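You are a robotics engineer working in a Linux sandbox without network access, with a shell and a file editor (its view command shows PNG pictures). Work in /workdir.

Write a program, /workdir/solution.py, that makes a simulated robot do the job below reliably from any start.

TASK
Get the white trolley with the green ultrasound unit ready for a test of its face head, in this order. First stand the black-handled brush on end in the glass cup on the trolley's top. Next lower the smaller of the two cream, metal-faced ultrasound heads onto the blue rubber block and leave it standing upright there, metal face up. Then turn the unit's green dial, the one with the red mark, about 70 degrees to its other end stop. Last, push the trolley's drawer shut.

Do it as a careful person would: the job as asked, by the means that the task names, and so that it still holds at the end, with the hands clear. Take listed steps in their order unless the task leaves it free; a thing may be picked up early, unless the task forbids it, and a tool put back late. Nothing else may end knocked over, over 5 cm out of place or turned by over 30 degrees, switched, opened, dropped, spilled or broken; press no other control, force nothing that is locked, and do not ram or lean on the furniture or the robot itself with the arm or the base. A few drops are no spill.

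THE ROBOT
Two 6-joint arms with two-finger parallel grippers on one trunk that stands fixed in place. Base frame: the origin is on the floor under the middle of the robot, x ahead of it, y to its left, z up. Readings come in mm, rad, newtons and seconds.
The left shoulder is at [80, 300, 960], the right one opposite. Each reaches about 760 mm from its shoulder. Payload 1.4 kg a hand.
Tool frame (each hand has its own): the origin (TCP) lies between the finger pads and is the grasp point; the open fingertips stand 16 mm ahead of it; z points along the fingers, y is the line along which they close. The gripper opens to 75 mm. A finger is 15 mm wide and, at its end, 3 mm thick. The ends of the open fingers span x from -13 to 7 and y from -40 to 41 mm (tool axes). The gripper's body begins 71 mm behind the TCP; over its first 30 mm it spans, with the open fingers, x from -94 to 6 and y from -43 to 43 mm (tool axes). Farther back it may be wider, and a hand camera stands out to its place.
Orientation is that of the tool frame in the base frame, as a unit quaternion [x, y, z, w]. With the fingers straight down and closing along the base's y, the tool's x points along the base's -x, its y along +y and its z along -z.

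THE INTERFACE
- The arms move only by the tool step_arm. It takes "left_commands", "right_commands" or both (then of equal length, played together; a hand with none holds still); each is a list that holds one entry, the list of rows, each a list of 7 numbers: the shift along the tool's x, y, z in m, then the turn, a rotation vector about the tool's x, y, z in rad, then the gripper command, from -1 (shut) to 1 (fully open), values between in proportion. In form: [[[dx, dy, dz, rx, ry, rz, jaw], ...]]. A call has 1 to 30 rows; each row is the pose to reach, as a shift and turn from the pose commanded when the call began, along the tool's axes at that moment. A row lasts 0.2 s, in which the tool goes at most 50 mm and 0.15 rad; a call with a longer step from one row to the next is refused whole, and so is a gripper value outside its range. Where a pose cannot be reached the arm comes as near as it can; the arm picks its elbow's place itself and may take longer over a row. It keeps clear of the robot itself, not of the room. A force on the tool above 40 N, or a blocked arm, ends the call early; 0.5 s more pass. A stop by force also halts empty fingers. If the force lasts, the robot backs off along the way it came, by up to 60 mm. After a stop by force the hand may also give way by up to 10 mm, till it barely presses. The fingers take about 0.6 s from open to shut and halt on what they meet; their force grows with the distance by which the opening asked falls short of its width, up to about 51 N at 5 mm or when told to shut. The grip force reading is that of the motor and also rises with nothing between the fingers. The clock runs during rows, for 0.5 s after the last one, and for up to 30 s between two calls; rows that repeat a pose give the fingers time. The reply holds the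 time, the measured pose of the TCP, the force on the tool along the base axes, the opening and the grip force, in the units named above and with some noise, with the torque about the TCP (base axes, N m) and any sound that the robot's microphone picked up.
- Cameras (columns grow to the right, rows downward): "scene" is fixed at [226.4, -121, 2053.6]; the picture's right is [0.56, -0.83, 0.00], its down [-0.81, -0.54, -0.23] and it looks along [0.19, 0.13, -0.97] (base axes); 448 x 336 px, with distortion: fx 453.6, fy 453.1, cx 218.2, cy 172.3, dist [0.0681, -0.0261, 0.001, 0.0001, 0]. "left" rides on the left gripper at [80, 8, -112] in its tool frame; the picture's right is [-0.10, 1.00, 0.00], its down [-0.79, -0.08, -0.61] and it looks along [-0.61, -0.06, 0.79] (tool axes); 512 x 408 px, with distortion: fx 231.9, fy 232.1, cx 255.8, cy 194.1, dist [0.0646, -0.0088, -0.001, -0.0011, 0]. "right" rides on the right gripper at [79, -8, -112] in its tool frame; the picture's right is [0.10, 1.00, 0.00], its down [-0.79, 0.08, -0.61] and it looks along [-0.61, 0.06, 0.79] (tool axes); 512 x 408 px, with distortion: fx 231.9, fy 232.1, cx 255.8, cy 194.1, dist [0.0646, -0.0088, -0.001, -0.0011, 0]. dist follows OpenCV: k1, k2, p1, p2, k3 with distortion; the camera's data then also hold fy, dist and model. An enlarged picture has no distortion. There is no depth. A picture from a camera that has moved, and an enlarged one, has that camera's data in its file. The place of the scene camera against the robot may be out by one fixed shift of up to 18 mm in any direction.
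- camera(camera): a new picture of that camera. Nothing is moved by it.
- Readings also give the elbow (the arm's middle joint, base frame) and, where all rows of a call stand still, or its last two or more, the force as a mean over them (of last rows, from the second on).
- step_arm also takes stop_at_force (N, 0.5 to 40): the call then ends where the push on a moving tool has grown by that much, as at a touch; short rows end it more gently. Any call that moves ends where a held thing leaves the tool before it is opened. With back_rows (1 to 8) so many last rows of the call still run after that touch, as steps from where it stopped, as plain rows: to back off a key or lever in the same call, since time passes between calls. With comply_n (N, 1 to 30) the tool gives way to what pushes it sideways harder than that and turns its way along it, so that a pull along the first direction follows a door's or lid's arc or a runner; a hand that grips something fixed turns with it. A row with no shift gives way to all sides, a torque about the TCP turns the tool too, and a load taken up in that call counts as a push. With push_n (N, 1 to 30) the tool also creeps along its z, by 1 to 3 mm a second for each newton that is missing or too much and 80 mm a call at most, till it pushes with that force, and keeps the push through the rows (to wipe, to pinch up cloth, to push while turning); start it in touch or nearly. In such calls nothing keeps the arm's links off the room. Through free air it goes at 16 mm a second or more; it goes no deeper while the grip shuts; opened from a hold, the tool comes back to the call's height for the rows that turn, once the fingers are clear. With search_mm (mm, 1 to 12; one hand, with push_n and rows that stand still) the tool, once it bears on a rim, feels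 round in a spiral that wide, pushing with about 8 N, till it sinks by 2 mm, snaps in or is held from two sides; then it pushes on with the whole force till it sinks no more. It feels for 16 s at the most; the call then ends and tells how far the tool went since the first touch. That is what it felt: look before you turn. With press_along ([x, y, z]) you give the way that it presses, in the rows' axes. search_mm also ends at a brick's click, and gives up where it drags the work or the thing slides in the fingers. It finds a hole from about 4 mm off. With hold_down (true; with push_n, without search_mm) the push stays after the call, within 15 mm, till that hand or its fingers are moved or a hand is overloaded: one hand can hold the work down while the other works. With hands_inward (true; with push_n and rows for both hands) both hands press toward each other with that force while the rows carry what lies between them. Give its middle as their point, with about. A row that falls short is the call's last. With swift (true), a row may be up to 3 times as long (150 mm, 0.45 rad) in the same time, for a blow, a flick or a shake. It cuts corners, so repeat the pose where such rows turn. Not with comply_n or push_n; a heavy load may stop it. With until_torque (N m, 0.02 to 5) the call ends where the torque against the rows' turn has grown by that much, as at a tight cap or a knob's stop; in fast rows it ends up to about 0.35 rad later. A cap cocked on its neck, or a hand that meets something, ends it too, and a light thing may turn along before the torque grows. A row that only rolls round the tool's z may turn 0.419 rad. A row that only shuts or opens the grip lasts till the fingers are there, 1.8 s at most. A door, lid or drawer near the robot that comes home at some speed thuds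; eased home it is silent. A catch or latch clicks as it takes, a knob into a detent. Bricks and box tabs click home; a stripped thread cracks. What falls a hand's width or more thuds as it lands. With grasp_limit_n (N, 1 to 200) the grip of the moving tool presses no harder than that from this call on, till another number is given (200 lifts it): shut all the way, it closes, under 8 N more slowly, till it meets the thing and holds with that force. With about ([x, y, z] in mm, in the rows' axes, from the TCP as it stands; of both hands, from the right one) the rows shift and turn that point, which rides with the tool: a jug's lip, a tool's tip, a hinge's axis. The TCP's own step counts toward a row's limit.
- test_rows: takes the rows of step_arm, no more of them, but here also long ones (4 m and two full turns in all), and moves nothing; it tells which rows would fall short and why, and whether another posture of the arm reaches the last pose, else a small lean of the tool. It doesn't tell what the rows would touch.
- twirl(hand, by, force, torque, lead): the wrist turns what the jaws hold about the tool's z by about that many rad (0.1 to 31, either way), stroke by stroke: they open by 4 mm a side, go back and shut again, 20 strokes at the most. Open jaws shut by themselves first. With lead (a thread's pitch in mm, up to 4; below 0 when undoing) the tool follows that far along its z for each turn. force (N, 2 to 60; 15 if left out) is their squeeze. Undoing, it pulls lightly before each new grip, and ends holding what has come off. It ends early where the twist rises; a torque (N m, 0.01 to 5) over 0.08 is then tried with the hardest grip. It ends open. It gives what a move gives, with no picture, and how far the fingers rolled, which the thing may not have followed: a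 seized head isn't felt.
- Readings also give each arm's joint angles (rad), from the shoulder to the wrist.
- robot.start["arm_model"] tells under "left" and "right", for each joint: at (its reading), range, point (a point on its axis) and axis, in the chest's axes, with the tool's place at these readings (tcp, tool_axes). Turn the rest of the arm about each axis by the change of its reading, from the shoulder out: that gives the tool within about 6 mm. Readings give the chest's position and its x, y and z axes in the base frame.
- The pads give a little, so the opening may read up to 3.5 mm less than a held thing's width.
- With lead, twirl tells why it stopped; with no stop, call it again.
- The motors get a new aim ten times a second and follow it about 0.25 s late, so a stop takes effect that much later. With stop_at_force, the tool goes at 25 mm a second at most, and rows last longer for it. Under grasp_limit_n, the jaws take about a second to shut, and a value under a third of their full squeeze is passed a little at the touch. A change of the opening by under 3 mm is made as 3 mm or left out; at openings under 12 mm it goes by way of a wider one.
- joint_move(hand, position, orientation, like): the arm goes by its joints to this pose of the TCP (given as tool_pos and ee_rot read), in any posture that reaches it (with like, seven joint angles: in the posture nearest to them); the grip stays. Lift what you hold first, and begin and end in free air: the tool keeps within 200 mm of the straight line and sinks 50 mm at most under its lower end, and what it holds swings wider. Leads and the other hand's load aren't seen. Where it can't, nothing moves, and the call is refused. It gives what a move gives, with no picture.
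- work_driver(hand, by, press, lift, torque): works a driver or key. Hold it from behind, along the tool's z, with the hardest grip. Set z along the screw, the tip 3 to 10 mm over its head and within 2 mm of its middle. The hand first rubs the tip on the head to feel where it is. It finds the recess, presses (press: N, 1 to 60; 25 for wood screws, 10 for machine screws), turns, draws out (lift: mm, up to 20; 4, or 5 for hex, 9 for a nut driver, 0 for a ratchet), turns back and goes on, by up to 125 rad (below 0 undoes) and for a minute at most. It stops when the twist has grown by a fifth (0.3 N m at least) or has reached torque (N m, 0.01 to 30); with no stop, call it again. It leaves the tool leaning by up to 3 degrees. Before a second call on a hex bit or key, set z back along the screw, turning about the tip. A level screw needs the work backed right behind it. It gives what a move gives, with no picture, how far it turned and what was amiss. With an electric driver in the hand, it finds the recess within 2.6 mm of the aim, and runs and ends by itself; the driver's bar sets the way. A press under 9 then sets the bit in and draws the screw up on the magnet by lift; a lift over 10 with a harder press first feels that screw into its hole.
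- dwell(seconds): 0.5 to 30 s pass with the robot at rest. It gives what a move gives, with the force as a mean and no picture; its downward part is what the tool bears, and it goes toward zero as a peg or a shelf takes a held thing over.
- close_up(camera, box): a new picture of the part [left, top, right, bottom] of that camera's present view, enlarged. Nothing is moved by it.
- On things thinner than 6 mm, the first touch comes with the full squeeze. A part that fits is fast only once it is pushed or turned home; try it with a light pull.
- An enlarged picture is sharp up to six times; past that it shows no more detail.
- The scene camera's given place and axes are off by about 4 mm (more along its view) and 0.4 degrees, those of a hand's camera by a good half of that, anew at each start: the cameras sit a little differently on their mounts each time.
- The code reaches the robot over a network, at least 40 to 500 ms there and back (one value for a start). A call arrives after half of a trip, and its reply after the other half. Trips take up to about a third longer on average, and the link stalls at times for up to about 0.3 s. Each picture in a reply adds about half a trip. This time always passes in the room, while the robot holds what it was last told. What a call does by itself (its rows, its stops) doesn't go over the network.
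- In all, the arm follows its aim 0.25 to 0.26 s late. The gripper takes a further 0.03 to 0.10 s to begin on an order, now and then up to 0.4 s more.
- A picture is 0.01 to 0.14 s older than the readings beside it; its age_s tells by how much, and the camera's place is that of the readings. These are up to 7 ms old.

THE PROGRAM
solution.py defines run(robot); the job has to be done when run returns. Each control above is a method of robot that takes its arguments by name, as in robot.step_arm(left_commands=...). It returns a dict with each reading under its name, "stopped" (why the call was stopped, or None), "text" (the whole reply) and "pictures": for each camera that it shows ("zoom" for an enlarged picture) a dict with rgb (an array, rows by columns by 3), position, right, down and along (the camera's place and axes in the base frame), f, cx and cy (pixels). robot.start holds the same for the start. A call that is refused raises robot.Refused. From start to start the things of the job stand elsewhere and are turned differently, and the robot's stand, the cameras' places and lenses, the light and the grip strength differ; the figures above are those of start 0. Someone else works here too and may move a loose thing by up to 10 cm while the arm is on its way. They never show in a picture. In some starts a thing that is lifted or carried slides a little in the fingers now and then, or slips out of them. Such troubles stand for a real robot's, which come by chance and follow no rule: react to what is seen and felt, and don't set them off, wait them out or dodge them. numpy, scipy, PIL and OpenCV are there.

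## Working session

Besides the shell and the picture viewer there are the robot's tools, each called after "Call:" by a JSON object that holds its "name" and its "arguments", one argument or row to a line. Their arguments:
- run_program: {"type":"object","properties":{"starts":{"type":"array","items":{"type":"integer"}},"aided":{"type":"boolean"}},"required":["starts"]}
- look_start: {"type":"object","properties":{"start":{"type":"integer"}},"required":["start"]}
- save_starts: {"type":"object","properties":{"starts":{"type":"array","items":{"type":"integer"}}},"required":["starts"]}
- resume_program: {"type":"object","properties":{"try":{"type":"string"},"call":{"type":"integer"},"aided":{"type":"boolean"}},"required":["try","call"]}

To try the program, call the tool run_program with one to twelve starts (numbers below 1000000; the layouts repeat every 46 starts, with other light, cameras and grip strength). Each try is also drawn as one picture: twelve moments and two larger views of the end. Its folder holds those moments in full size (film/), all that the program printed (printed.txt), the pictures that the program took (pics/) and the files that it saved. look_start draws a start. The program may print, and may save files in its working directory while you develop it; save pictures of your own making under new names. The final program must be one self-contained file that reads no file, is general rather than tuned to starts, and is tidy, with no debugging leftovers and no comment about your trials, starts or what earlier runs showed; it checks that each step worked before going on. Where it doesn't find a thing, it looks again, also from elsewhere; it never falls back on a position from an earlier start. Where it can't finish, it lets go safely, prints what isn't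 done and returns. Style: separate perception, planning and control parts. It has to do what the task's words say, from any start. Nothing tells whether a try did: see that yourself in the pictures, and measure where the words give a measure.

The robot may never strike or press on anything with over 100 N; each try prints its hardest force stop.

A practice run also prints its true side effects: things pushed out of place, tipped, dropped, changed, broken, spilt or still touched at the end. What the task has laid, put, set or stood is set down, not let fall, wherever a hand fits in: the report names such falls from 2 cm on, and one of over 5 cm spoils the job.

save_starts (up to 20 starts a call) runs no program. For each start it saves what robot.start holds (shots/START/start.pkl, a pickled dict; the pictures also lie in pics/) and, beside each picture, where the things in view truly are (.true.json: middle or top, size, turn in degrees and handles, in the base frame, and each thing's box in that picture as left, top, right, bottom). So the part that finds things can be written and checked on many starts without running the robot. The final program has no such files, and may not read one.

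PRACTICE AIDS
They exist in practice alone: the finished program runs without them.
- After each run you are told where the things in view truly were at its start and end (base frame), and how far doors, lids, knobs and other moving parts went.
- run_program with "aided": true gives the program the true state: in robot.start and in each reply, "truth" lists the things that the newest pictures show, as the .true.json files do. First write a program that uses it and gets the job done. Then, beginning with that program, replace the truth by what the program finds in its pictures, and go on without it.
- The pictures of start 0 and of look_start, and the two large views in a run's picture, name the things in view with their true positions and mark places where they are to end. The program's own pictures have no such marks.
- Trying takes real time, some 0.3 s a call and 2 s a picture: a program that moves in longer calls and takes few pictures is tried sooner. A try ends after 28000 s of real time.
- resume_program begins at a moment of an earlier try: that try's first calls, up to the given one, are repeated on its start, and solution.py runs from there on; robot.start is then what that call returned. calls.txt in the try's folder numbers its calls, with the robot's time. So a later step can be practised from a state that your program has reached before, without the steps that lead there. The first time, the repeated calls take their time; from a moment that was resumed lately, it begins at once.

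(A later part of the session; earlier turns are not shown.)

```bash
cd /workdir && cat src/6_control.py
```

```text
# ======================================================================================================================
# Control
# ======================================================================================================================

class Trouble(Exception):
    """A step can't be finished."""


class Setback(Exception):
    """An attempt at a step went wrong; another may follow."""


Hold = namedtuple('Hold', 'name pose way_back opening')
WIDTHS = {'brush': (4, 14), 'head': (26, 54), 'dial': (16, 26)}


class Hand:
    """Moves one arm along true joint angles, allowing for what its readings miss and for its friction."""
    FRICTION = np.array([0.2, 0.5, 0.48, 0.34, 0.38, 0.3]) * DEG
    ROW = np.array([0.14] * 3 + [46.] * 3)

    def __init__(self, robot, side, readings):
        self.robot, self.side, self.readings, self.arm = robot, side, readings, Arm(side)
        self.calibration, self.hold, self.clicks = None, None, 0
        self.way, self.trim, self.opening, self.moves = np.zeros(6), np.zeros(6), OPEN, 0
        self.aim, self.aim_known = self.read(), False

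    def read_tool(self):
        turn = Rotation.from_quat(self.readings[self.side + '_ee_rot']).as_matrix()
        return pose(turn, self.readings[self.side + '_tool_pos'])

    def read(self):
        return self.arm.solve(self.read_tool())[0]

    def width(self):
        return self.readings[self.side + '_grip_width']

    def force(self):
        return length(self.readings[self.side + '_wrist_force'])

    def has_hold(self):
        return bool(self.hold) and WIDTHS[self.hold.name][0] < self.width() < WIDTHS[self.hold.name][1]

    def joints(self):
        return self.read() + self.calibration.bias(self.side, self.read(), self.way)

    def tool(self):
        return inverse(self.calibration.trolley()) @ self.arm.tool(self.joints())

    def command(self, q, way):
        """The aim that brings the arm to rest at true angles q when it arrives moving that way."""
        read = q - self.calibration.bias(self.side, q - self.calibration.offsets(self.side), way)
        return np.clip(read + self.FRICTION * way + self.trim, self.arm.low + 0.005, self.arm.high - 0.005)

    def play(self, aims, **options):
        """Sends aims as rows. A stop or a row that falls short is a setback."""
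        for first in range(0, len(aims), 30):
            steps = inverse(self.arm.tool(self.aim)) @ self.arm.tool(np.array(aims[first:first + 30]))
            jaw = np.full(len(steps), 2 * self.opening / OPEN - 1)
            rows = np.c_[steps[:, :3, 3] / 1000, Rotation.from_matrix(steps[:, :3, :3]).as_rotvec(), jaw]
            try:
                reply = self.robot.step_arm(**{self.side + '_commands': [rows.tolist()]}, **options)
            except self.robot.Refused as refusal:
                self.lose_aim(refusal)
            self.readings.update(reply)
            self.aim, self.moves = aims[first:first + 30][-1], self.moves + 1
            self.clicks += 'click' in str(reply.get('heard'))
            short = 'out of reach' in reply['text']
            if reply['stopped'] or short and np.abs(rows[:, :6]).max() > 1e-6:
                self.lose_aim(reply['stopped'] or 'a pose was out of its reach')
            self.aim_known &= not short

    def lose_aim(self, why):
        self.aim, self.aim_known, self.trim = self.read(), False, np.zeros(6)
        raise Setback(f'the {self.side} arm was stopped: {why}')

    def rows(self, aims, pace):
        """Rows along a fine line of aims, eased in and out; pace 1 is the fastest that a row allows."""
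        tools = self.arm.tool(aims)
        steps = difference(tools[1:], tools[:-1]) / self.ROW
        effort = np.max([length(steps[:, :3]), length(steps[:, 3:]), np.abs(np.diff(aims, axis=0)).max(1) / 0.16], 0)
        done = np.r_[0, np.cumsum(effort + 1e-9)]
        count = int(done[-1] / pace) + 3
        speed = np.minimum(np.minimum(np.arange(count) + 1, count - np.arange(count)) / 2, 1)
        return list(np.stack([np.interp(np.cumsum(speed) / speed.sum() * done[-1], done, a) for a in aims.T], 1))

    def follow(self, waypoints, pace, corners=False, **options):
        """Moves through true joint waypoints, slowing down at each if they are corners."""
        rows, before, aim = [], self.joints(), self.aim
        for leg in np.reshape(waypoints, (-1, 1, 6)) if corners else [waypoints]:
            points = np.r_[[before], leg]
            fine = np.concatenate([np.linspace(a, b, int(np.abs(b - a).max() / 0.01) + 3)[1:]
                                   for a, b in zip(points, points[1:])])
            ways = []
            for q in fine:
                self.way, before = np.clip(self.way + (q - before) / (0.1 * DEG), -1, 1), q
                ways.append(self.way)
            aims = self.command(fine, np.array(ways))
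            rows += self.rows(np.concatenate([np.linspace(aim, aims[0], 5), aims]), pace)
            aim = aims[-1]
        self.play(rows + [aim], **options)

    def travel(self, route, pace):
        """Moves along a route through free air."""
        self.trim = np.zeros(6)
        self.follow(route[1:], pace, corners=True)
        if length(difference(self.arm.tool(self.joints()), self.arm.tool(route[-1]))[3:]) > 30:
            self.lose_aim('it did not arrive')

    def settle(self, q, tolerance):
        """Corrects the aim until the tool is at true angles q."""
        for _ in range(3):
            miss = difference(self.arm.tool(q), self.arm.tool(self.joints()))
            if length(miss[3:]) < tolerance and length(miss[:3]) < tolerance * 0.6 * DEG:
                break
            error = q - self.joints()
            way = np.where(np.abs(error) > 0.06 * DEG, np.sign(error), self.way)
            self.trim = np.clip(self.trim + np.where(way == self.way, 0.9, 0.3) * error, -3 * DEG, 3 * DEG)
            self.way = way
            self.play(self.rows(np.linspace(self.aim, self.command(q, way), 5), 0.5))

    def line(self, goal, pace, tolerance=None, **options):
        """Moves the tool straight to a pose in the trolley's frame, or through several."""
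        stops = np.concatenate([[self.tool()], np.reshape(goal, (-1, 4, 4))])
        tools = np.concatenate([slide(a, b, 8)[1:] for a, b in zip(stops, stops[1:])])
        q, bend = self.arm.solve(self.calibration.trolley() @ tools)
        if bend.min() < -0.02 or np.abs(np.diff(np.r_[[self.joints()], q], axis=0)).max() > 0.5:
            raise Setback(f'the {self.side} arm cannot go straight there')
        self.follow(q, pace, **options)
        if tolerance:
            self.settle(q[-1], tolerance)

    def retreat(self, distance):
        """Draws the fingers straight back, by that much or as far as the arm allows."""
        tools = self.tool() @ shift(z=-np.linspace(0, distance, 9))
        q, bend = self.arm.solve(self.calibration.trolley() @ tools)
        able = np.cumprod((bend[1:] > 0) & (np.abs(np.diff(q, axis=0)).max(1) < 0.4), dtype=bool)
        if able.any():
            self.follow(q[1:][able], 0.3)

    def grip(self, opening, force=None):
        self.opening = opening
        self.play([self.aim] * 3, **({'grasp_limit_n': force} if force else {}))
        return self.width()

    def rise(self):
        """From the start: up and back, away from whatever is under the fingers."""
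        tool = self.read_tool()
        self.play(self.rows(self.arm.solve(slide(tool, shift(x=-80, z=130) @ tool, 20))[0], 0.6))

    def swing_out(self):
        """From there: aside, out of the scene camera's view of the work."""
        self.play(self.rows(np.linspace(self.aim, self.arm.rest, 40), 0.6))

    def restate_aim(self):
        """Gives the arm its present aim as an absolute pose, since rows count from the aim."""
        if not self.aim_known:
            tool = self.arm.tool(self.aim)
            try:
                self.readings.update(self.robot.joint_move(
                    hand=self.side, position=tool[:3, 3].tolist(),
                    orientation=Rotation.from_matrix(tool[:3, :3]).as_quat().tolist(),
                    like=list(self.readings[self.side + '_joint angles'])))
            except self.robot.Refused:
                return
            self.aim_known, self.moves = True, self.moves + 1

    def body(self, forearm_only):
        """The balls that make up the arm, in the trolley's frame."""
        parts = LINK_BALLS + ([] if forearm_only else [np.r_[PALM_BALLS, finger_balls(self.width())]])
        return self.arm.balls(self.joints(), parts, inverse(self.calibration.trolley()))


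class Eyes:
    """Takes pictures, keeps the calibration up with them and turns them into views."""

    def __init__(self, robot, hands, screens, rng):
        self.robot, self.hands, self.screens, self.rng = robot, hands, screens, rng
        self.lenses = robot.start['pictures']
        self.mounts = {side: inverse(hand.read_tool()) @ given_pose(self.lenses[side]) for side, hand in hands.items()}
        self.mounts['scene'] = given_pose(self.lenses['scene'])
        self.calibration, self.placed, self.white, self.aligned = None, {}, {}, dict.fromkeys(self.mounts, 0)

    def state(self, name):
        return (None, None) if name == 'scene' else (self.hands[name].read(), self.hands[name].way)

    def window(self, name, camera, point, span):
        """The box of the camera's picture that holds all within span of a point; None if the point is outside."""
        lens, local = self.lenses[name], carry(inverse(camera), [point])[0]
        size, slope = np.array(lens['rgb'].shape[1::-1]), local[:2] / max(local[Z], 1)
        bent = 1 + np.polyval(np.r_[lens.get('dist', [0, 0])[1::-1], 0], min(slope @ slope, 3))
        middle = slope * bent * lens['f'] + (lens['cx'], lens['cy'])
        if local[Z] < 40 or (np.abs(middle - size / 2) > size * 0.62).any():
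            return None
        half = size * np.clip(span * lens['f'] / local[Z] / size[1] * np.hypot(1, length(slope)), 1 / 12, 0.5)
        middle = np.clip(middle, half, size - half)
        return np.r_[middle - half, middle + half].round().astype(int).tolist()

    def shoot(self, name, box=None):
        box = box or [0, 0, *self.lenses[name]['rgb'].shape[1::-1]]
        return Picture(self.robot.close_up(camera=name, box=box)['pictures']['zoom'])

    def mask(self, name, picture, camera):
        """Marks what the robot itself hides."""
        picture.conceal(camera, np.concatenate([hand.body(side == name) for side, hand in self.hands.items()]))
        if name != 'scene':
            finger = np.array(FINGER_HULL) + (0, self.hands[name].width() / 2, 0)
            picture.conceal(self.calibration.mount(name), NO_BALLS, [PALM_HULL, finger, finger * (1, -1, 1)])

    def use(self, trolley):
        self.calibration = Calibration(trolley, {side: hand.arm for side, hand in self.hands.items()}, self.mounts)
        for hand in self.hands.values():
            hand.calibration = self.calibration

    def fit(self, name, picture):
        """Aligns a picture with the trolley; a good fit adds to the calibration."""
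        guess, doubt = self.calibration.predict(name, *self.state(name))
        self.mask(name, picture, guess)
        picture.screens = self.screens() + (-6, 6, -6, 6, 0, 3)
        for slack, least in ((0, 0.42), (25, 0.5)):
            camera, information, count, share = align(picture, guess, doubt + slack * Calibration.NOISE, self.rng)
            if count > 25 and share > least:
                self.calibration.add(name, *self.state(name), camera, information)
                self.aligned[name] += 1
                return camera, count
        return guess, 0

    def find_trolley(self):
        wide, found = self.shoot('scene'), []
        for trolley in guess_trolley(wide):
            self.use(trolley)
            wide.cover[:] = 1e4
            camera, count = self.fit('scene', wide)
            found.append((count, self.calibration.trolley()))
        count, trolley = max(found, key=lambda entry: entry[0], default=(0, None))
        if count:
            self.use(trolley)
            camera = self.calibration.predict('scene')[0]
            picture = self.shoot('scene', self.window('scene', camera, (0, 130, 900), 360))
            camera, _ = self.fit('scene', picture)
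            self.placed['scene'], self.white['scene'] = (0, camera), View(picture, camera).white
        return count > 0

    def view(self, name, point, span):
        """A fresh view of the surroundings of a point, or None if this camera isn't turned there."""
        moves = 0 if name == 'scene' else self.hands[name].moves
        box = self.window(name, self.calibration.predict(name, *self.state(name))[0], point, span)
        if box is None:
            return None
        if self.placed.get(name, [None])[0] != moves:
            picture = self.shoot(name)
            camera, count = self.fit(name, picture)
            if not self.aligned[name]:
                return None
            view = View(picture, camera, self.white.get(name))
            self.placed[name], self.white[name] = (moves, camera), view.white
            if box[2] - box[0] > 0.6 * picture.size[0]:
                return view
        picture, camera = self.shoot(name, box), self.placed[name][1]
        self.mask(name, picture, camera)
        return View(picture, camera, self.white[name])

    def views(self, point, span, names=('left', 'right', 'scene')):
        return [view for view in (self.view(name, point, span) for name in names) if view]
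```

```bash
cd /workdir && cat src/1_geometry.py src/2_models.py
```

```text
"""Gets the ultrasound trolley ready: brush into the cup, face head onto the block, dial turned, drawer shut.

Lengths are in mm, angles in rad. All work is done in the trolley's frame: x runs along its front from left to
right, y from its front to its back, z up from the floor. Parts: geometry, models, perception, planning, control, job.
"""
import copy
from collections import namedtuple

import cv2
import numpy as np
from scipy.sparse.csgraph import dijkstra
from scipy.spatial.transform import Rotation

# ======================================================================================================================
# Geometry
# ======================================================================================================================

X, Y, Z = 0, 1, 2
UP, FRONT = np.array([0., 0., 1.]), np.array([0., -1., 0.])
DEG = np.pi / 180


def unit(v):
    v = np.asarray(v, float)
    return v / (np.linalg.norm(v, axis=-1, keepdims=True) + 1e-12)


def length(v):
    return np.linalg.norm(v, axis=-1)


def vectors(x, y, z):
    return np.stack(np.broadcast_arrays(x, y, z), -1).astype(float)


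def grid(*axes):
    return np.stack(np.meshgrid(*axes, indexing='ij'), -1).reshape(-1, len(axes)).astype(float)


def pose(turn=np.eye(3), place=(0., 0., 0.)):
    """One 4x4 pose or a stack of them."""
    turn, place = np.asarray(turn, float), np.asarray(place, float)
    result = np.zeros(np.broadcast_shapes(turn.shape[:-2], place.shape[:-1]) + (4, 4))
    result[..., :3, :3], result[..., :3, 3], result[..., 3, 3] = turn, place, 1
    return result


def shift(x=0., y=0., z=0.):
    return pose(place=vectors(x, y, z))


def spin(axis, angle):
    angle = np.asarray(angle, float)
    i, j = (axis + 1) % 3, (axis + 2) % 3
    result = np.zeros(angle.shape + (4, 4))
    result[..., axis, axis] = result[..., 3, 3] = 1
    result[..., i, i] = result[..., j, j] = np.cos(angle)
    result[..., j, i], result[..., i, j] = np.sin(angle), -np.sin(angle)
    return result


def inverse(frame):
    back = np.swapaxes(frame[..., :3, :3], -1, -2)
    return pose(back, -(back @ frame[..., :3, 3:])[..., 0])


def carry(frame, points):
    """Points (n x 3) of a frame, or of each of a stack of frames, in the outer frame."""
    return np.asarray(points, float) @ np.swapaxes(frame[..., :3, :3], -1, -2) + frame[..., None, :3, 3]


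def facing(place, z_axis, x_hint):
    z_axis = unit(z_axis)
    y_axis = unit(np.cross(z_axis, x_hint))
    return pose(np.stack(np.broadcast_arrays(np.cross(y_axis, z_axis), y_axis, z_axis), -1), place)


def nudged(frame, change):
    """The frame turned about its own origin by change[:3] and moved by change[3:], both in the outer axes."""
    turn = Rotation.from_rotvec(change[..., :3].reshape(-1, 3)).as_matrix().reshape(change.shape[:-1] + (3, 3))
    return pose(turn @ frame[..., :3, :3], frame[..., :3, 3] + change[..., 3:])


def difference(frame, reference):
    """The change that nudges the reference into the frame."""
    turn = frame[..., :3, :3] @ np.swapaxes(reference[..., :3, :3], -1, -2)
    moved = frame[..., :3, 3] - reference[..., :3, 3]
    return np.concatenate([Rotation.from_matrix(turn.reshape(-1, 3, 3)).as_rotvec().reshape(moved.shape), moved], -1)


def slide(start, end, steps):
    """Poses along the straight way from start to end, both included; for stacks, along the second axis."""
    change = difference(end, start)[..., None, :] * np.linspace(0, 1, steps + 1)[:, None]
    return nudged(start[..., None, :, :], change)


def ray_entry(eye, rays, boxes):
    """Where each ray first enters each box, in lengths of that ray; infinite for a miss."""
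    boxes = np.asarray(boxes, np.float32) - np.repeat(eye, 2).astype(np.float32)
    slope = 1 / np.where(np.abs(rays) < 1e-9, 1e-9, rays).astype(np.float32)
    near, far = 0., np.inf
    for axis in (X, Y, Z):
        low, high = slope[..., axis, None] * boxes[:, 2 * axis], slope[..., axis, None] * boxes[:, 2 * axis + 1]
        near, far = np.maximum(near, np.minimum(low, high)), np.minimum(far, np.maximum(low, high))
    return np.where(near < far, near, np.inf)


def chain(start, end, count, radius):
    return [(*centre, radius) for centre in np.linspace(start, end, count)]


# ======================================================================================================================
# Models: the arms
# ======================================================================================================================

class Arm:
    """Kinematics of one arm in the base frame. Joints: yaw, three pitches, wrist swing, roll."""
    SHOULDER, UPPER, FORE, ELBOW, WRIST, TOOL_X, TOOL_Z = 20., 264., 245., 60., 74.2, 43.8, 166.1
    JOINTS = [0, 1, 3, 4, 5, 6]
    ZERO = np.array([0, 0, 0, 0, np.pi / 2, 0])
    RANGE = np.array([[-2.583, 3.019], [-1.536, 2.059], [0.035, 3.054], [-1.536, 1.536], [0.035, 3.107],
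                      [-2.059, 2.059]])
    MASSES = [((0, 0, 130), 1.2), ((-55, 0, 130), 0.9), ((-30, 0, 55), 0.45), ((0, 0, 10), 0.4), ((-40, 0, -85), 0.7)]

    def __init__(self, side):
        self.side = side
        mirror = 1 if side == 'left' else -1
        self.base = np.array([60., 300. * mirror, 960.])
        self.sign = np.array([-mirror, 1, 1, 1, -mirror, -mirror])
        ends = (self.RANGE - self.ZERO[:, None]) * self.sign[:, None]
        self.low, self.high = ends.min(1), ends.max(1)
        self.rest = np.array([22. * mirror, -8, 98, 80, 0, 45 * mirror]) * DEG

    def links(self, q):
        """Frames of the upper arm, the forearm, the two wrist links and the tool."""
        q = np.moveaxis(np.asarray(q, float), -1, 0)
        upper = shift(*self.base) @ spin(Z, q[0]) @ shift(x=self.SHOULDER) @ spin(Y, q[1])
        fore = upper @ shift(z=self.UPPER) @ spin(Y, q[2])
        wrist = fore @ shift(x=-self.ELBOW, z=self.FORE) @ spin(Y, q[3])
        swing = wrist @ shift(z=self.WRIST) @ spin(X, q[4])
        return [upper, fore, wrist, swing, swing @ spin(Z, q[5]) @ shift(x=self.TOOL_X, z=self.TOOL_Z)]

    def tool(self, q):
        return self.links(q)[-1]

    def balls(self, q, parts, frame=np.eye(4)):
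        """Balls fixed to the links, in the base frame or as carried by another."""
        return np.concatenate([carry_balls(frame @ link, part) for link, part in zip(self.links(q), parts)],
                              -2).astype(np.float32)

    def solve(self, tool):
        """Joint angles for tool poses, and how far the elbow is from stretched (negative: out of reach)."""
        turn = tool[..., :3, :3]
        wrist = tool[..., :3, 3] - turn[..., Z] * self.TOOL_Z - turn[..., X] * self.TOOL_X - self.base
        yaw = np.arctan2(wrist[..., Y], wrist[..., X])
        local = spin(Z, -yaw)[..., :3, :3] @ turn
        pitch = np.arctan2(local[..., X, Z], local[..., Z, Z]) % (2 * np.pi)
        out = length(wrist[..., :2]) - self.SHOULDER - self.WRIST * np.sin(pitch)
        rise = wrist[..., Z] - self.WRIST * np.cos(pitch)
        fore = np.hypot(self.FORE, self.ELBOW)
        cosine = (out ** 2 + rise ** 2 - self.UPPER ** 2 - fore ** 2) / (2 * self.UPPER * fore)
        bend = np.arccos(np.clip(cosine, -1, 1))
        shoulder = np.arctan2(out, rise) - np.arctan2(fore * np.sin(bend), self.UPPER + fore * np.cos(bend))
        elbow = bend + np.arctan2(self.ELBOW, self.FORE)
        q = np.stack([yaw, shoulder, elbow, pitch - shoulder - elbow, -np.arcsin(np.clip(local[..., Y, Z], -1, 1)),
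                      np.arctan2(local[..., Y, X], local[..., Y, Y])], -1)
        return q, np.where(cosine > 1, 1 - cosine, bend)

    def weight(self, q):
        """Torque of the arm's own weight on each joint (N m)."""
        links = self.links(q)
        torque = np.zeros(np.shape(q))
        for joint, (link, axis) in enumerate([(0, Y), (1, Y), (2, Y), (3, X), (3, Z)], start=1):
            for frame, (centre, mass) in list(zip(links, self.MASSES))[joint - 1:]:
                lever = (carry(frame, [centre])[..., 0, :] - links[link][..., :3, 3]) / 1000
                torque[..., joint] += (links[link][..., :3, axis] * np.cross(lever, -9.81 * mass * UP)).sum(-1)
        return torque


LINK_BALLS = [np.array(balls, float) for balls in (
    chain((0, 0, 60), (0, 0, 264), 5, 40),
    chain((0, 0, 0), (-55, 0, 55), 2, 42) + chain((-60, 0, 90), (-60, 0, 245), 6, 37),
    chain((0, 0, 30), (-60, 0, 45), 3, 27) + chain((-45, 0, 72), (-65, 0, 72), 2, 37),
    chain((0, 0, -5), (0, 0, 65), 4, 32))]
PALM_BALLS = np.array([(88, 0, -122, 24)] + chain((0, 0, -122), (60, 0, -122), 4, 9)
                      + [(x, y, -86, 17) for x in (-8, -32, -56, -80) for y in (-28, 0, 28)], float)
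ROUGH_BALLS = [part[::2] for part in LINK_BALLS] + [np.array(
    [(88, 0, -122, 24)] + [(x, y, -80, 26) for x in (-12, -72) for y in (-26, 26)]
    + [(-4, y, z, 22) for y in (-24, 24) for z in (-38, -4)], float)]
FINGER_SECTIONS = [(14, 4, (-6, -1, 4)), (7, 6, (-10, -3, 3)), (-2, 9, (-14, 1)), (-14, 12, (-20, 0)),
                   (-28, 16, (-28, -2)), (-44, 20, (-42, -22, -3)), (-62, 24, (-80, -55, -30, -5))]
FINGER_HULL = [(6, 0, 16), (6, 3, 16), (-8, 0, 16), (-8, 3, 16), (7, 0, -72), (7, 26, -68), (-90, 0, -62),
               (-90, 26, -62), (6, 20, -45)]
PALM_HULL = grid((-94, 8), (-46, 46), (-74, -100))
TRUNK = [[-75, 165, -430, 430, 780, 880, 0], [-100, 50, -60, 60, 0, 2500, 30], [60, 60, 300, 300, 860, 1000, 62],
         [60, 60, -300, -300, 860, 1000, 62], [-3000, 3000, -3000, 3000, 1500, 3000, 0]]
OPEN, FINGERTIP = 75., 16.


def finger_balls(opening):
    return np.array([(x, side * (opening + thick) / 2, z, thick / 2)
                     for side in (-1, 1) for z, thick, xs in FINGER_SECTIONS for x in xs])


def carry_balls(frame, balls):
    centres = carry(frame, balls[:, :3])
    return np.concatenate([centres, np.broadcast_to(balls[:, 3:], centres.shape[:-1] + (1,))], -1)


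# ======================================================================================================================
# Models: the trolley and the things on it. Boxes are [x from, x to, y from, y to, z from, z to].
# ======================================================================================================================

TOP = 765.
BOARD = [-277, 277, -13, 379, 747.3, TOP]
UNIT = [-160, 250, 61, 321, 782, 1032.7]
PANEL = [-144.8, 234.5, 59, 61, 815.5, 900.7]
SCREEN = [23.3, 217, 231, 232, 1080, 1179]
MONITOR = [12, 228, 232, 255, 1069, 1190]
RAILS = [[-298, -283, 0, 364, 798, 822], [283, 298, 0, 364, 798, 822]]
POSTS = [[x, x + 21, y, y + 36, 0, 824] for x in (-301, 280) for y in (-20.5, 348)]
DRAWER_FRONT = np.array([-275.6, 275.6, -21.4, -7.5, 637.5, 744.2])
KNOB, DRAWER_TRAVEL, TRAY = np.array([0, -38.5, 708]), 270., 650.
DIAL = np.array([170, 40.5, 853])
DIAL_RADIUS, DIAL_SWEEP = 11., 70 * DEG
BUTTONS = [np.array([45, 55.8, 857]), np.array([-95, 55.6, 857])]
SOLIDS = np.array([UNIT, PANEL, BOARD] + RAILS + POSTS + [MONITOR], float)


def drawer_walls(out):
    """The front and the two sides of the drawer when it is that far out."""
    front = DRAWER_FRONT - (0, 0, out, out, 0, 0)
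    return np.array([front] + [[x, x + 28, front[2], BOARD[2], *front[4:]] for x in (-276, 248)])


def ground(y):
    """The height that a thing lies at when its middle is that far back: on the trolley's top or in the drawer."""
    return np.where(y > BOARD[2] - 3, TOP, TRAY)


def in_drawer(frame):
    return frame[Z, 3] < DRAWER_FRONT[5]


def lies(frame):
    return abs(frame[Z, Z]) < 0.5


def lathe(tint, profile, weight=1., step=3.):
    """A patch of colour on a surface of revolution about z, from a profile of (height, radius)."""
    points, normals = [], []
    for (z0, r0), (z1, r1) in zip(profile, profile[1:]):
        rings = max(round(np.hypot(z1 - z0, r1 - r0) / step), 1)
        for t in (np.arange(rings) + .5) / rings:
            radius = r0 + t * (r1 - r0)
            count = max(round(2 * np.pi * radius / step), 1)
            angle = (np.arange(count) + 0.618 * len(points)) * 2 * np.pi / count
            points.append(vectors(radius * np.cos(angle), radius * np.sin(angle), z0 + t * (z1 - z0)))
            normals.append(unit(vectors((z1 - z0) * np.cos(angle), (z1 - z0) * np.sin(angle), r0 - r1)))
    return tint, np.concatenate(points), np.concatenate(normals), weight * step ** 2


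def sheet(tint, points, normal, area):
    return tint, points, np.tile(np.array(normal, float), (len(points), 1)), area


class Outline:
    """The edges that a body of revolution shows: its two sides, and rims given as (height, radius, upward lean)."""

    def __init__(self, profile, rims):
        heights, radii = np.array(profile, float).T
        self.z = np.arange(heights[0] + 1.5, heights[-1], 3)
        self.radius = np.interp(self.z, heights, radii)
        self.flare = np.interp(self.z + .5, heights, radii) - np.interp(self.z - .5, heights, radii)
        angle = np.arange(24) * np.pi / 12
        outward = vectors(np.cos(angle), np.sin(angle), 0)
        self.rim = np.concatenate([outward * radius + z * UP for z, radius, _ in rims])
        self.rim_normal = np.concatenate([outward + lean * UP for _, _, lean in rims])

    def seen_from(self, eyes):
        """Points, tangents and the length of edge that each stands for, for eyes (n x 1 x 3) in the body's frame."""
        cosine = (self.radius + self.flare * (eyes[..., Z] - self.z)) / (length(eyes[..., :2]) + 1e-6)
        parts = []
        for side in (-1, 1):
            angle = np.arctan2(eyes[..., Y], eyes[..., X]) + side * np.arccos(np.clip(cosine, -1, 1))
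            outward = vectors(np.cos(angle), np.sin(angle), 0)
            points = outward * self.radius[:, None] + self.z[:, None] * UP
            parts.append((points, outward * self.flare[:, None] + UP,
                          3 * (np.abs(cosine) < 1) * length(unit(eyes - points)[..., :2])))
        rim = np.broadcast_to(self.rim, (len(eyes),) + self.rim.shape)
        front = (self.rim_normal * (eyes - rim)).sum(-1) > 0
        parts.append((rim, unit(np.cross(UP, rim)), front * length(rim[..., :2]) * np.pi / 12))
        return [np.concatenate(part, 1) for part in zip(*parts)]


Shape = namedtuple('Shape', 'patches outline', defaults=[None])
BRUSH_LENGTH, FERRULE = 175., 128.
HEAD_HEIGHT, CUP_HEIGHT, CUP_FLOOR, BLOCK_HEIGHT = 138., 90., 7., 36.
BRUSH = Shape([lathe('dark', [(1, 3.6), (115, 5)], 1, 2), lathe('gold', [(117, 5.2), (140, 5.2)], 4, 2),
               lathe('hair', [(144, 4), (172, 4)], 1, 2)],
              Outline([(0, 3.6), (115, 5), (140, 5.2)], [(0, 3, -1), (116, 5.2, 0), (140.5, 5.2, 0)]))
HEAD = Shape([lathe('plain', [(4, 13.5), (12, 16.3), (75, 15.4), (106, 23.7), (118, 24)], 0.5, 4),
              lathe('sage', [(119, 25), (130, 25), (130, 22)], 4, 2.5)],
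             Outline([(0, 9.5), (4, 13.5), (12, 16.3), (75, 15.4), (106, 23.7), (118, 24.2), (120, 25), (130, 25)],
                     [(0, 9.5, -0.6), (119, 24.7, 0), (130, 24.7, 0.5), (138, 20.5, 3)]))
CUP = Shape([lathe('amber', [(2, 29), (90, 31.5), (90, 0)], 1, 4), lathe('clear', [(0, 39), (5, 35)], 5, 4)],
            Outline([(0, 29), (90, 31.5)], [(0, 29, 0), (90, 31.5, 9)]))
BLOCK_TOP = grid(*[np.arange(-40, 41, 4)] * 2, [BLOCK_HEIGHT])
BLOCK_SIDE = grid([42], np.arange(-36, 37, 4), np.arange(14, 33, 4))
BLOCK = Shape([sheet('blue', BLOCK_TOP[length(BLOCK_TOP[:, :2]) < 52], UP, 16)] + [
    sheet('blue', carry(spin(Z, a), BLOCK_SIDE), (np.cos(a), np.sin(a), 0), 16) for a in np.arange(4) * np.pi / 2])
DIAL_KNOB = Shape([lathe('bottle', [(-18, 11.5), (0, 10.5), (0, 9)], 1, 1.5),
                   sheet('red', grid((-0.8, 0, 0.8), np.arange(2.5, 9, 0.5), [0]), UP, 4)])
DRAWER_KNOB = Shape([lathe('black', [(-7, 14.5), (-2, 14), (0, 10), (0, 0)], 1, 2),
                     sheet('pale', grid(np.r_[-60:-33:4, 36:61:4], np.arange(-20, 21, 4), [-17]), UP, 4),
                     sheet('pale', grid(np.arange(-60, 61, 4), [36], (-28, -24, -20)), (0, 1, 0), 6)])
BALLS = {'brush': np.array(chain((0, 0, 5), (0, 0, 169), 12, 6)),
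         'head': np.array(chain((0, 0, 15), (0, 0, 85), 4, 18) + [(0, 0, 105, 23), (0, 0, 121, 25)])}
NO_BALLS = np.zeros((0, 4))
```

```bash
cd /workdir && cat src/4_things.py; cat harness.py; cat mk.sh; cat lg.sh; cat t10.py; ls runs | tail -30
```

```text
# ======================================================================================================================
# Perception: the things, found by matching coloured shapes
# ======================================================================================================================

def ramp(value, none, full):
    return np.clip((value - none) / (full - none), 0, 1)


class View:
    """A picture whose camera pose is known, read as how well each pixel fits each named tint."""

    def __init__(self, picture, camera, white=None):
        picture.pose, self.picture, self.eye = camera, picture, camera[:3, 3]
        self.rays = picture.rays(np.dstack(np.meshgrid(*[np.arange(n) for n in picture.size])), camera)
        entry = ray_entry(self.eye, self.rays, SOLIDS)
        solid, depth = entry.argmin(-1), entry.min(-1)
        shown = depth < picture.cover
        self.depth = np.minimum(picture.cover, depth).astype(np.float32)
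        self.before_unit = (shown & (solid == 0)).astype(np.float32)
        pale = picture.colour[shown & (solid >= 1) & (solid <= 4)]
        if white is None or len(pale) > 2000:
            pale = pale if len(pale) > 100 else picture.colour.reshape(-1, 3)
            white = np.median(pale[pale[:, 0] >= np.percentile(pale[:, 0], 60)], 0)
        self.white, self.tints = white, {}

    def behind(self, boxes):
        """The same view, with what lies behind these boxes left out."""
        view = copy.copy(self)
        if len(boxes):
            view.depth = np.minimum(self.depth, ray_entry(self.eye, self.rays, boxes).min(-1)).astype(np.float32)
        return view

    def tint(self, name):
        if name not in self.tints:
            light, green, blue = np.moveaxis(self.picture.colour - self.white, 2, 0)
            tinged = ramp(green, .025, .06)
            self.tints[name] = {
                'plain': lambda: (1 - tinged) * ramp(np.abs(blue + .02), .2, .1) * ramp(light, -1.2, -.8),
                'sage': lambda: tinged * ramp(np.abs(blue), .2, .1),
                'blue': lambda: ramp(blue, .12, .26),
                'amber': lambda: ramp(blue, -.1, -.2) * ramp(green, -.035, -.01) * ramp(light, -.2, -.4),
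                'clear': lambda: 1 - self.tint('amber'),
                'gold': lambda: ramp(blue, -.15, -.32) * ramp(green, .025, .055),
                'hair': lambda: ramp(blue, -.06, -.14) * ramp(light, -.8, -.5),
                'dark': lambda: ramp(self.hollows(light), .15, .55) * (1 - tinged) * ramp(blue, -.45, -.25),
                'black': lambda: ramp(light, -.5, -1.),
                'pale': lambda: 1 - self.tint('black'),
                'bottle': lambda: ramp(green, .06, .14),
                'red': lambda: ramp(blue, -.15, -.4) * ramp(green, .12, .04)}[name]().astype(np.float32)
        return self.tints[name]

    def hollows(self, light):
        """How much darker each pixel is than its surroundings, for things up to a finger wide."""
        near = np.percentile(self.depth[self.depth > 0], 10)
        size = int(np.clip(26 * self.picture.f / near, 7, 90)) | 1
        return cv2.morphologyEx(light, cv2.MORPH_BLACKHAT, np.ones((size, size), np.uint8))

    def compare(self, patches, poses, most):
        """Per pose and patch: area that faces the camera, area in view, area of the right tint, and evidence."""
        eyes, sums = carry(inverse(poses), [self.eye]), []
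        for name, points, normals, area in patches:
            stride = max(round(sum(len(patch[1]) for patch in patches) / most), 1)
            points, normals = points[::stride], normals[::stride]
            pixels, depth = self.picture.project(points, inverse(poses) @ self.picture.pose)
            front = np.maximum((normals * unit(eyes - points)).sum(-1), 0) * area * stride
            shown = front * (sample(self.depth, pixels, False) > depth - 6) * (depth > 20)
            right = shown * sample(self.tint(name), pixels)
            telling = float(name != 'clear')
            if name in ('sage', 'plain'):
                before_unit = sample(self.before_unit, pixels)
                telling = 1 - before_unit if name == 'sage' else before_unit
            sums.append([front.sum(-1), shown.sum(-1), right.sum(-1), (right * (1 + telling) - shown).sum(-1)])
        return np.array(sums)

    def trace(self, outline, poses):
        """Per pose: the length of the outline in view, and how much of it has an edge of the picture along it."""
        points, tangents, lengths = outline.seen_from(carry(inverse(poses), [self.eye]))
        cameras = inverse(poses) @ self.picture.pose
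        pixels, depth = self.picture.project(points, cameras)
        across = unit(self.picture.project(points + tangents, cameras)[0] - pixels)[..., ::-1] * (1, -1)
        for side in (-3.5, 3.5):
            lengths = lengths * (sample(self.depth, pixels + side * across, False) > depth - 8) * (depth > 20)
        sharp = 0
        for gap in (1, 3):
            inner, outer = (sample(self.picture.colour, pixels + side * across) for side in (-gap, gap))
            step = length((inner - outer) * np.float32([1, 3, 1.5]))
            sharp = sharp + step / (step + 0.12) / 2
        return np.array([lengths.sum(-1), (lengths * sharp).sum(-1)])

    def evidence(self, shape, poses, most):
        total = self.compare(shape.patches, poses, most)[:, 3].sum(0)
        return total + np.array([-9, 30]) @ self.trace(shape.outline, poses) if shape.outline else total


class Match:
    """The pose of a shape that best explains some views, out of a family of poses."""

    def __init__(self, views, shape, place, candidates, steps, rng, reluctance=0.):
        def evidence(values, most):
            parts = np.array_split(values, len(values) * (most + 400) // 400000 + 1)
            found = [weights @ [view.evidence(shape, place(*part.T), most) for view in views] for part in parts]
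            return np.concatenate(found) - reluctance * length(values / steps)

        middle = place(*candidates.T)[:, :3, 3].mean(0)
        weights = np.array([1 / (1 + (length(view.eye - middle) / 350) ** 2) for view in views])
        scores, results = evidence(candidates, 250), []
        for _ in range(3):
            values = candidates[scores.argmax()]
            scores[(np.abs(candidates - values) < 3.5 * np.array(steps)).all(1)] = -np.inf
            spread = np.diag(np.square(steps, dtype=float))
            for _ in range(2 + 2 * len(steps)):
                tries = rng.multivariate_normal(values, spread, 30 * len(steps) + 10)
                better = tries[np.argsort(-evidence(tries, 1000))[:2 * len(steps) + 3]] - values
                values, spread = values + better.mean(0), 0.3 * spread + 0.7 * better.T @ better / len(better)
            results.append((evidence(values[None], 5000)[0], values))
        self.score, self.values = max(results, key=lambda result: result[0])
        self.pose = place(*self.values)
        sums = np.array([view.compare(shape.patches, self.pose[None], 5000)[..., 0] for view in views])
        tints = np.array([patch[0] for patch in shape.patches])
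        front, shown, right = np.stack([sums[:, tints == name, :3].sum(1) for name in dict.fromkeys(tints)], 1).T
        self.shown = (shown / (front + 1e-6)).max(1)
        self.fit = right @ weights / (shown @ weights + 1e-6)
        if shape.outline:
            shown, sharp = np.array([view.trace(shape.outline, self.pose[None])[:, 0] for view in views]).T
            self.shown = np.r_[self.shown, shown.max() / 400]
            self.fit = np.r_[self.fit, sharp @ weights / (shown @ weights + 1e-6)]

    def sure(self, shown, fit):
        """Whether enough of each tint and of the outline is in view, and enough of that looks right."""
        return bool((self.shown >= shown).all() and (self.fit >= fit).all())


def standing(x, y, yaw=0., z=TOP):
    return shift(x, y, z) @ spin(Z, yaw)


def free_spots(step, radius):
    """Places on the trolley's top, beside or before the unit, for the middle of a thing."""
    spots = grid(np.arange(BOARD[0], BOARD[1], step), np.arange(BOARD[2], BOARD[3], step))
    return spots[(spots[:, X] < UNIT[0] - radius) | (spots[:, Y] < UNIT[2] - radius)]


def find_head(views, rng, z=TOP):
    return Match(views, HEAD, lambda x, y: standing(x, y, 0., z), free_spots(5, 15), (4, 4), rng)


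def find_fallen_head(views, rng):
    def place(x, y, yaw):
        return shift(x, y, ground(y) + 21.5) @ spin(Z, yaw) @ spin(Y, 85.6 * DEG) @ shift(z=-80)

    spots = np.r_[free_spots(12, 15), grid(np.arange(-220, 221, 12), np.arange(-176, -16, 12))]
    candidates = np.concatenate([np.c_[spots, np.full(len(spots), yaw * DEG)] for yaw in range(0, 360, 15)])
    return Match(views, HEAD, place, candidates, (6, 6, 8 * DEG), rng)


def find_cup(views, rng):
    return Match(views, CUP, standing, free_spots(8, 25), (6, 6), rng)


def find_block(views, rng):
    spots = free_spots(10, 35)
    candidates = np.concatenate([np.c_[spots, np.full(len(spots), yaw * DEG)] for yaw in (-30, 0, 30)])
    return Match(views, BLOCK, standing, candidates, (7, 7, 10 * DEG), rng)


def lying_brush(x, y, yaw):
    """The brush with its ferrule over a point and its bristles pointing that way."""
    z = ground(y - (FERRULE - BRUSH_LENGTH / 2) * np.sin(yaw)) + 5
    return shift(x, y, z) @ spin(Z, yaw) @ spin(Y, np.pi / 2) @ shift(z=-FERRULE)


def gold_rays(view):
    """Rays from the camera to the largest golden patches."""
    _, _, stats, middles = cv2.connectedComponentsWithStats((view.tint('gold') > .5).astype(np.uint8))
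    largest = 1 + np.argsort(-stats[1:, cv2.CC_STAT_AREA])[:8]
    return view.picture.rays(middles[largest], view.picture.pose)


def find_lying_brush(views, rng):
    spots = [view.eye + ray * (z + 5 - view.eye[Z]) / ray[Z]
             for view in views for ray in gold_rays(view) if ray[Z] < 0 for z in (TOP, TRAY)]
    spots = [spot for spot in spots if spot[Z] > TOP or spot[Y] < 25] or [(0, 0)]
    candidates = np.array([(*spot[:2], yaw * DEG) for spot in spots for yaw in range(0, 360, 2)])
    return Match(views, BRUSH, lying_brush, candidates, (3, 3, 2 * DEG), rng)


def find_held(views, shape, tool, held, rng):
    """A thing between the fingers, which may have slid along the pads and pivoted on them."""
    def place(x, y, z, turn):
        return tool @ shift(x, y, z + 8) @ spin(Y, turn) @ shift(z=-8) @ held

    candidates = grid(np.arange(-24, 25, 4), [0], np.arange(-8, 25, 4), np.arange(-30, 31, 3) * DEG)
    return Match(views, shape, place, candidates, (3, 1, 3, 2 * DEG), rng, 25)


def find_standing_brush(views, cup, bristles_down, rng):
    """The brush with one end on the cup's floor."""
    def place(x, y, lean_x, lean_y):
        return cup @ shift(x, y, CUP_FLOOR + 2) @ spin(Y, lean_x) @ spin(X, -lean_y) @ brush_end(bristles_down)

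    leans = grid(*[np.arange(-36, 37, 3) * DEG] * 2)
    candidates = np.concatenate([np.c_[-k * unit(leans), leans] for k in (10, 22)])
    return Match(views, BRUSH, place, candidates, (4, 4, 2 * DEG, 2 * DEG), rng)


def brush_end(bristles_down):
    """The brush's frame moved to the end that goes into the cup."""
    return shift(z=BRUSH_LENGTH) @ spin(X, np.pi) if bristles_down else np.eye(4)


def on_front(point, turn=0.):
    """A frame on the trolley's front: z toward the viewer, y up and then turned clockwise."""
    return pose(place=point) @ spin(X, np.pi / 2) @ spin(Z, -turn)


def find_dial(views, rng):
    return Match(views, DIAL_KNOB, lambda x, z, turn: on_front(DIAL + vectors(x, 0, z), turn),
                 grid((-2, 0, 2), (-2, 0, 2), np.arange(-60, 61, 5) * DEG), (1, 1, 5 * DEG), rng)


def find_drawer(views, rng):
    return Match(views, DRAWER_KNOB, lambda out: on_front(KNOB - vectors(0, out, 0)),
                 grid(np.arange(-6, DRAWER_TRAVEL, 2)), [2], rng)


# ---------------- development harness (not part of the final program)
import pickle, sys, time, traceback
np.set_printoptions(precision=1, suppress=True, linewidth=200)
_LOG = open('log.txt', 'w'); _REC = []; _S = dict(n=0, truth={}, job=None, pics=0)
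_NAMES = {'mask brush': 'brush', 'stick cup': 'cup', 'face ultrasound head': 'head', 'test block': 'block'}
def _log(*a):
    print('[%d]' % _S['n'], *a, file=_LOG, flush=True)
def _short(v):
    if isinstance(v, Plan): return 'Plan(c%.1f clr%.0f p%s z%s)' % (v.cost, v.clearance, v.tools[-1][:3, 3], v.tools[-1][:3, 2] * 100)
    if isinstance(v, Move): return 'Move(c%.1f %s %s %s)' % (v.cost, v.side, _short(v.pick), _short(v.place))
    if isinstance(v, Match): return 'Match(v%s z%.0f s%s f%s e%.0f)' % (np.round(v.values, 2).tolist(), v.pose[2, 3], (v.shown * 100).astype(int), (v.fit * 100).astype(int), v.score)
    if isinstance(v, tuple): return '(' + ', '.join(_short(x) for x in v) + ')'
    if isinstance(v, np.ndarray) and v.shape == (4, 4): return 'T%s' % v[:3, 3]
    if isinstance(v, np.ndarray) and v.size > 8: return 'array%s' % (v.shape,)
    if isinstance(v, float): return '%.2f' % v
    return str(v)[:150]
def _truth(reply):
    for t in reply.get('truth') or []:
        if t['name'] == 'white trolley drawer' and 'F' not in _S:
            v = -unit(t['axis']); _S['F'] = pose(np.stack([[v[1], -v[0], 0], v, UP], 1), np.r_[np.array(t['centre'][:2]) + v[:2] * (t['now'] - 100), 0])
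    for t in reply.get('truth') or []:
        if 'F' not in _S: break
        if t['name'] in _NAMES:
            val = (tuple(carry(inverse(_S['F']), [t['centre']])[0].round().astype(int).tolist()), round(t.get('yaw', 0) - np.arctan2(_S['F'][1, 0], _S['F'][0, 0]) / DEG), t.get('tilt'))
        elif 'now' in t: val = t['now']
        else: continue
        if _S['truth'].get(t['name']) != val: _log('      TRUE', t['name'], val)
        _S['truth'][t['name']] = val
class _Proxy:
    def __init__(self, robot):
        self._r = robot; self.start = robot.start; self.Refused = robot.Refused; _REC.append(('start', {}, robot.start)); _truth(robot.start)
    def __getattr__(self, name):
        def call(**kw):
            try: r = getattr(self._r, name)(**kw)
            except self.Refused as e:
                _log('REFUSED', name, e); raise
            _S['n'] += 1
            if name == 'close_up':
                _S['pics'] += 1; _log('   pic', _S['pics'], kw['camera'], kw['box'])
            elif r.get('stopped') or r.get('heard') or 'out of reach' in r.get('text', ''): _log('   REPLY', r.get('stopped'), r.get('heard'), [l for l in r['text'].splitlines() if 'out of reach' in l])
            _REC.append((name, kw, {k: v for k, v in r.items()})); _truth(r)
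            return r
        return call
def _trace(owner, name, after=None):
    f = owner[name] if isinstance(owner, dict) else getattr(owner, name)
    def g(*a, **k):
        t0 = time.time(); r = f(*a, **k)
        _log(name, after(r, *a, **k) if after else _short(r), '%.1fs' % (time.time() - t0) if time.time() - t0 > 2 else '')
        return r
    if isinstance(owner, dict): owner[name] = g
    else: setattr(owner, name, g)
    return g
def _at(h, goal=None):
    T = h.tool(); e = '' if goal is None else 'miss %s %s' % (difference(T, goal)[3:], difference(T, goal)[:3] / DEG)
    return '%s at %s %s w%.1f F%s' % (h.side, T[:3, 3], e, h.width(), np.array(h.readings[h.side + '_wrist_force']))
for _n in [n for n in list(globals()) if n.startswith('find_') or n in ('plan_brush_shift', 'plan_head', 'plan_dial', 'plan_drawer', 'plan_view', 'plan_drawer_pull', 'plan_brush_drag', 'plan_dial_rub')]:
    _g = _trace(globals(), _n)
    for _k, _v in list(globals().get('LOOKS', {}).items()):
        _v.finders[:] = [_g if _f.__name__ == _n else _f for _f in _v.finders]
_trace(Hand, 'line', lambda r, h, goal, *a, **k: _at(h, np.reshape(goal, (-1, 4, 4))[-1]))
_trace(Hand, 'settle', lambda r, h, q, *a: _at(h, inverse(h.calibration.trolley()) @ h.arm.tool(q)) + ' trim %s' % (h.trim / DEG))
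_trace(Hand, 'grip', lambda r, h, *a, **k: '%s ' % (a,) + _at(h))
_trace(Job, 'travel', lambda r, j, h, q, *a, **k: _at(h, inverse(h.calibration.trolley()) @ h.arm.tool(q)) + ' dq %s' % ((h.joints() - q) / DEG * h.way))
_trace(Job, 'review_head', lambda r, j, h: 'off %.1f lean %.1f' % (r[0], r[1] / DEG))
_trace(Job, 'pinch_brush', lambda r, j, h, p: 'bd%d %s' % (j.bristles_down, _short(p)))
_align = align
def align(picture, guess, doubt, rng):
    r = _align(picture, guess, doubt, rng); e = difference(r[0], guess); _log('   align n%d f%.2f' % r[2:], e[:3] / DEG, e[3:]); return r
_run = run
def run(robot):
    import builtins
    _print = builtins.print
    def both(*a, **k):
        if 'file' not in k: _log('PRINT', *a)
        _print(*a, **k)
    globals()['print'] = both
    t0 = time.time()
    try: _run(_Proxy(robot))
    except Exception: both(traceback.format_exc()[-900:])
    both('calls', _S['n'], 'pics', _S['pics'], '%.0fs' % (time.time() - t0))
    pickle.dump(_REC, open('rec.pkl', 'wb'))
#!/bin/bash
# usage: mk.sh mode...  -> solution.py with harness and the given self-made mishaps
python build.py harness.py
if [ $# -gt 0 ]; then echo "_MODES = '$*'.split()" >> solution.py; cat inject.py >> solution.py; fi
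#!/bin/bash
# usage: lg.sh run_dir from to
awk -v a=${2:-0} -v b=${3:-9999} '{n=substr($1,2)+0} n>=a && n<=b' runs/$1/log.txt | grep -v "   pic " | sed -e 's/  */ /g' -e 's/\[ /[/g' -e 's/ \]/]/g' | cut -c1-${4:-170}
from t6 import *
import core
def setup(s):
    F=frame(s); th=things_of(s); cal=Calibration(F,arms,{'scene':pose(place=load(s%46)['pictures']['scene']['position'])})
    P=lambda w,th,d=100:[Planner(a,cal,obstacles(th,d),(o,o.rest),w) for a,o in zip(arms.values(),list(arms.values())[::-1])]
    return th,P
if __name__=='__main__':
  for s in map(int,sys.argv[1:]):
    th,P=setup(s)
    for p in P(28,th):
      for bd in (0,1):
        for flip in (0,np.pi):
          for grip in (95,108,125):
            row=''
            for tilt in range(-30,61,10):
                lean=np.arange(-50,51,5)*DEG
                axis = th['brush'] @ brush_end(bd) @ shift(z=grip)
                axis = facing(axis[:3, 3], axis[:3, Z], -UP) @ spin(Z, lean)
                hand = spin(Y, np.pi / 2 + tilt*DEG) @ spin(Z, flip) @ shift(x=1, z=-FINGERTIP)
                lowest = carry(axis @ hand, grid((-8, 6), (-8, 8), [FINGERTIP]))[..., Z].min(1)
                grasps = axis @ shift(x=(lowest - axis[:, Z, 3] + 5) / np.cos(lean)) @ hand
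                q,sp=p.joints(grasps); ok=sp>0
                if ok.any(): ok&=p.clearance(q,('board','brush','drawer'))>4
                if ok.any():
                    k=np.where(ok)[0][np.abs(lean[ok]).argmin()]
                    pl=plan_brush_place(p,th['cup'],inverse(grasps[k])@th['brush'],bd)
                    row+=' %d:L%d%s'%(tilt,round(lean[k]/DEG),'/P%.0f'%pl.clearance if pl else '')
            if row: print(s,p.arm.side,'bd',bd,'flip',int(flip>0),'grip',grip,row)
009_start2
009_start3
010_start0
011_start0
011_start2
011_start9
012_start19
013_start13
013_start16
013_start31
013_start4
013_start42
013_start7
014_start16
014_start42
014_start7
015_start0
015_start2
016_start19
016_start3
017_start19
017_start24
018_start47
018_start52
018_start54
018_start56
018_start58
018_start60
018_start64
018_start66
```

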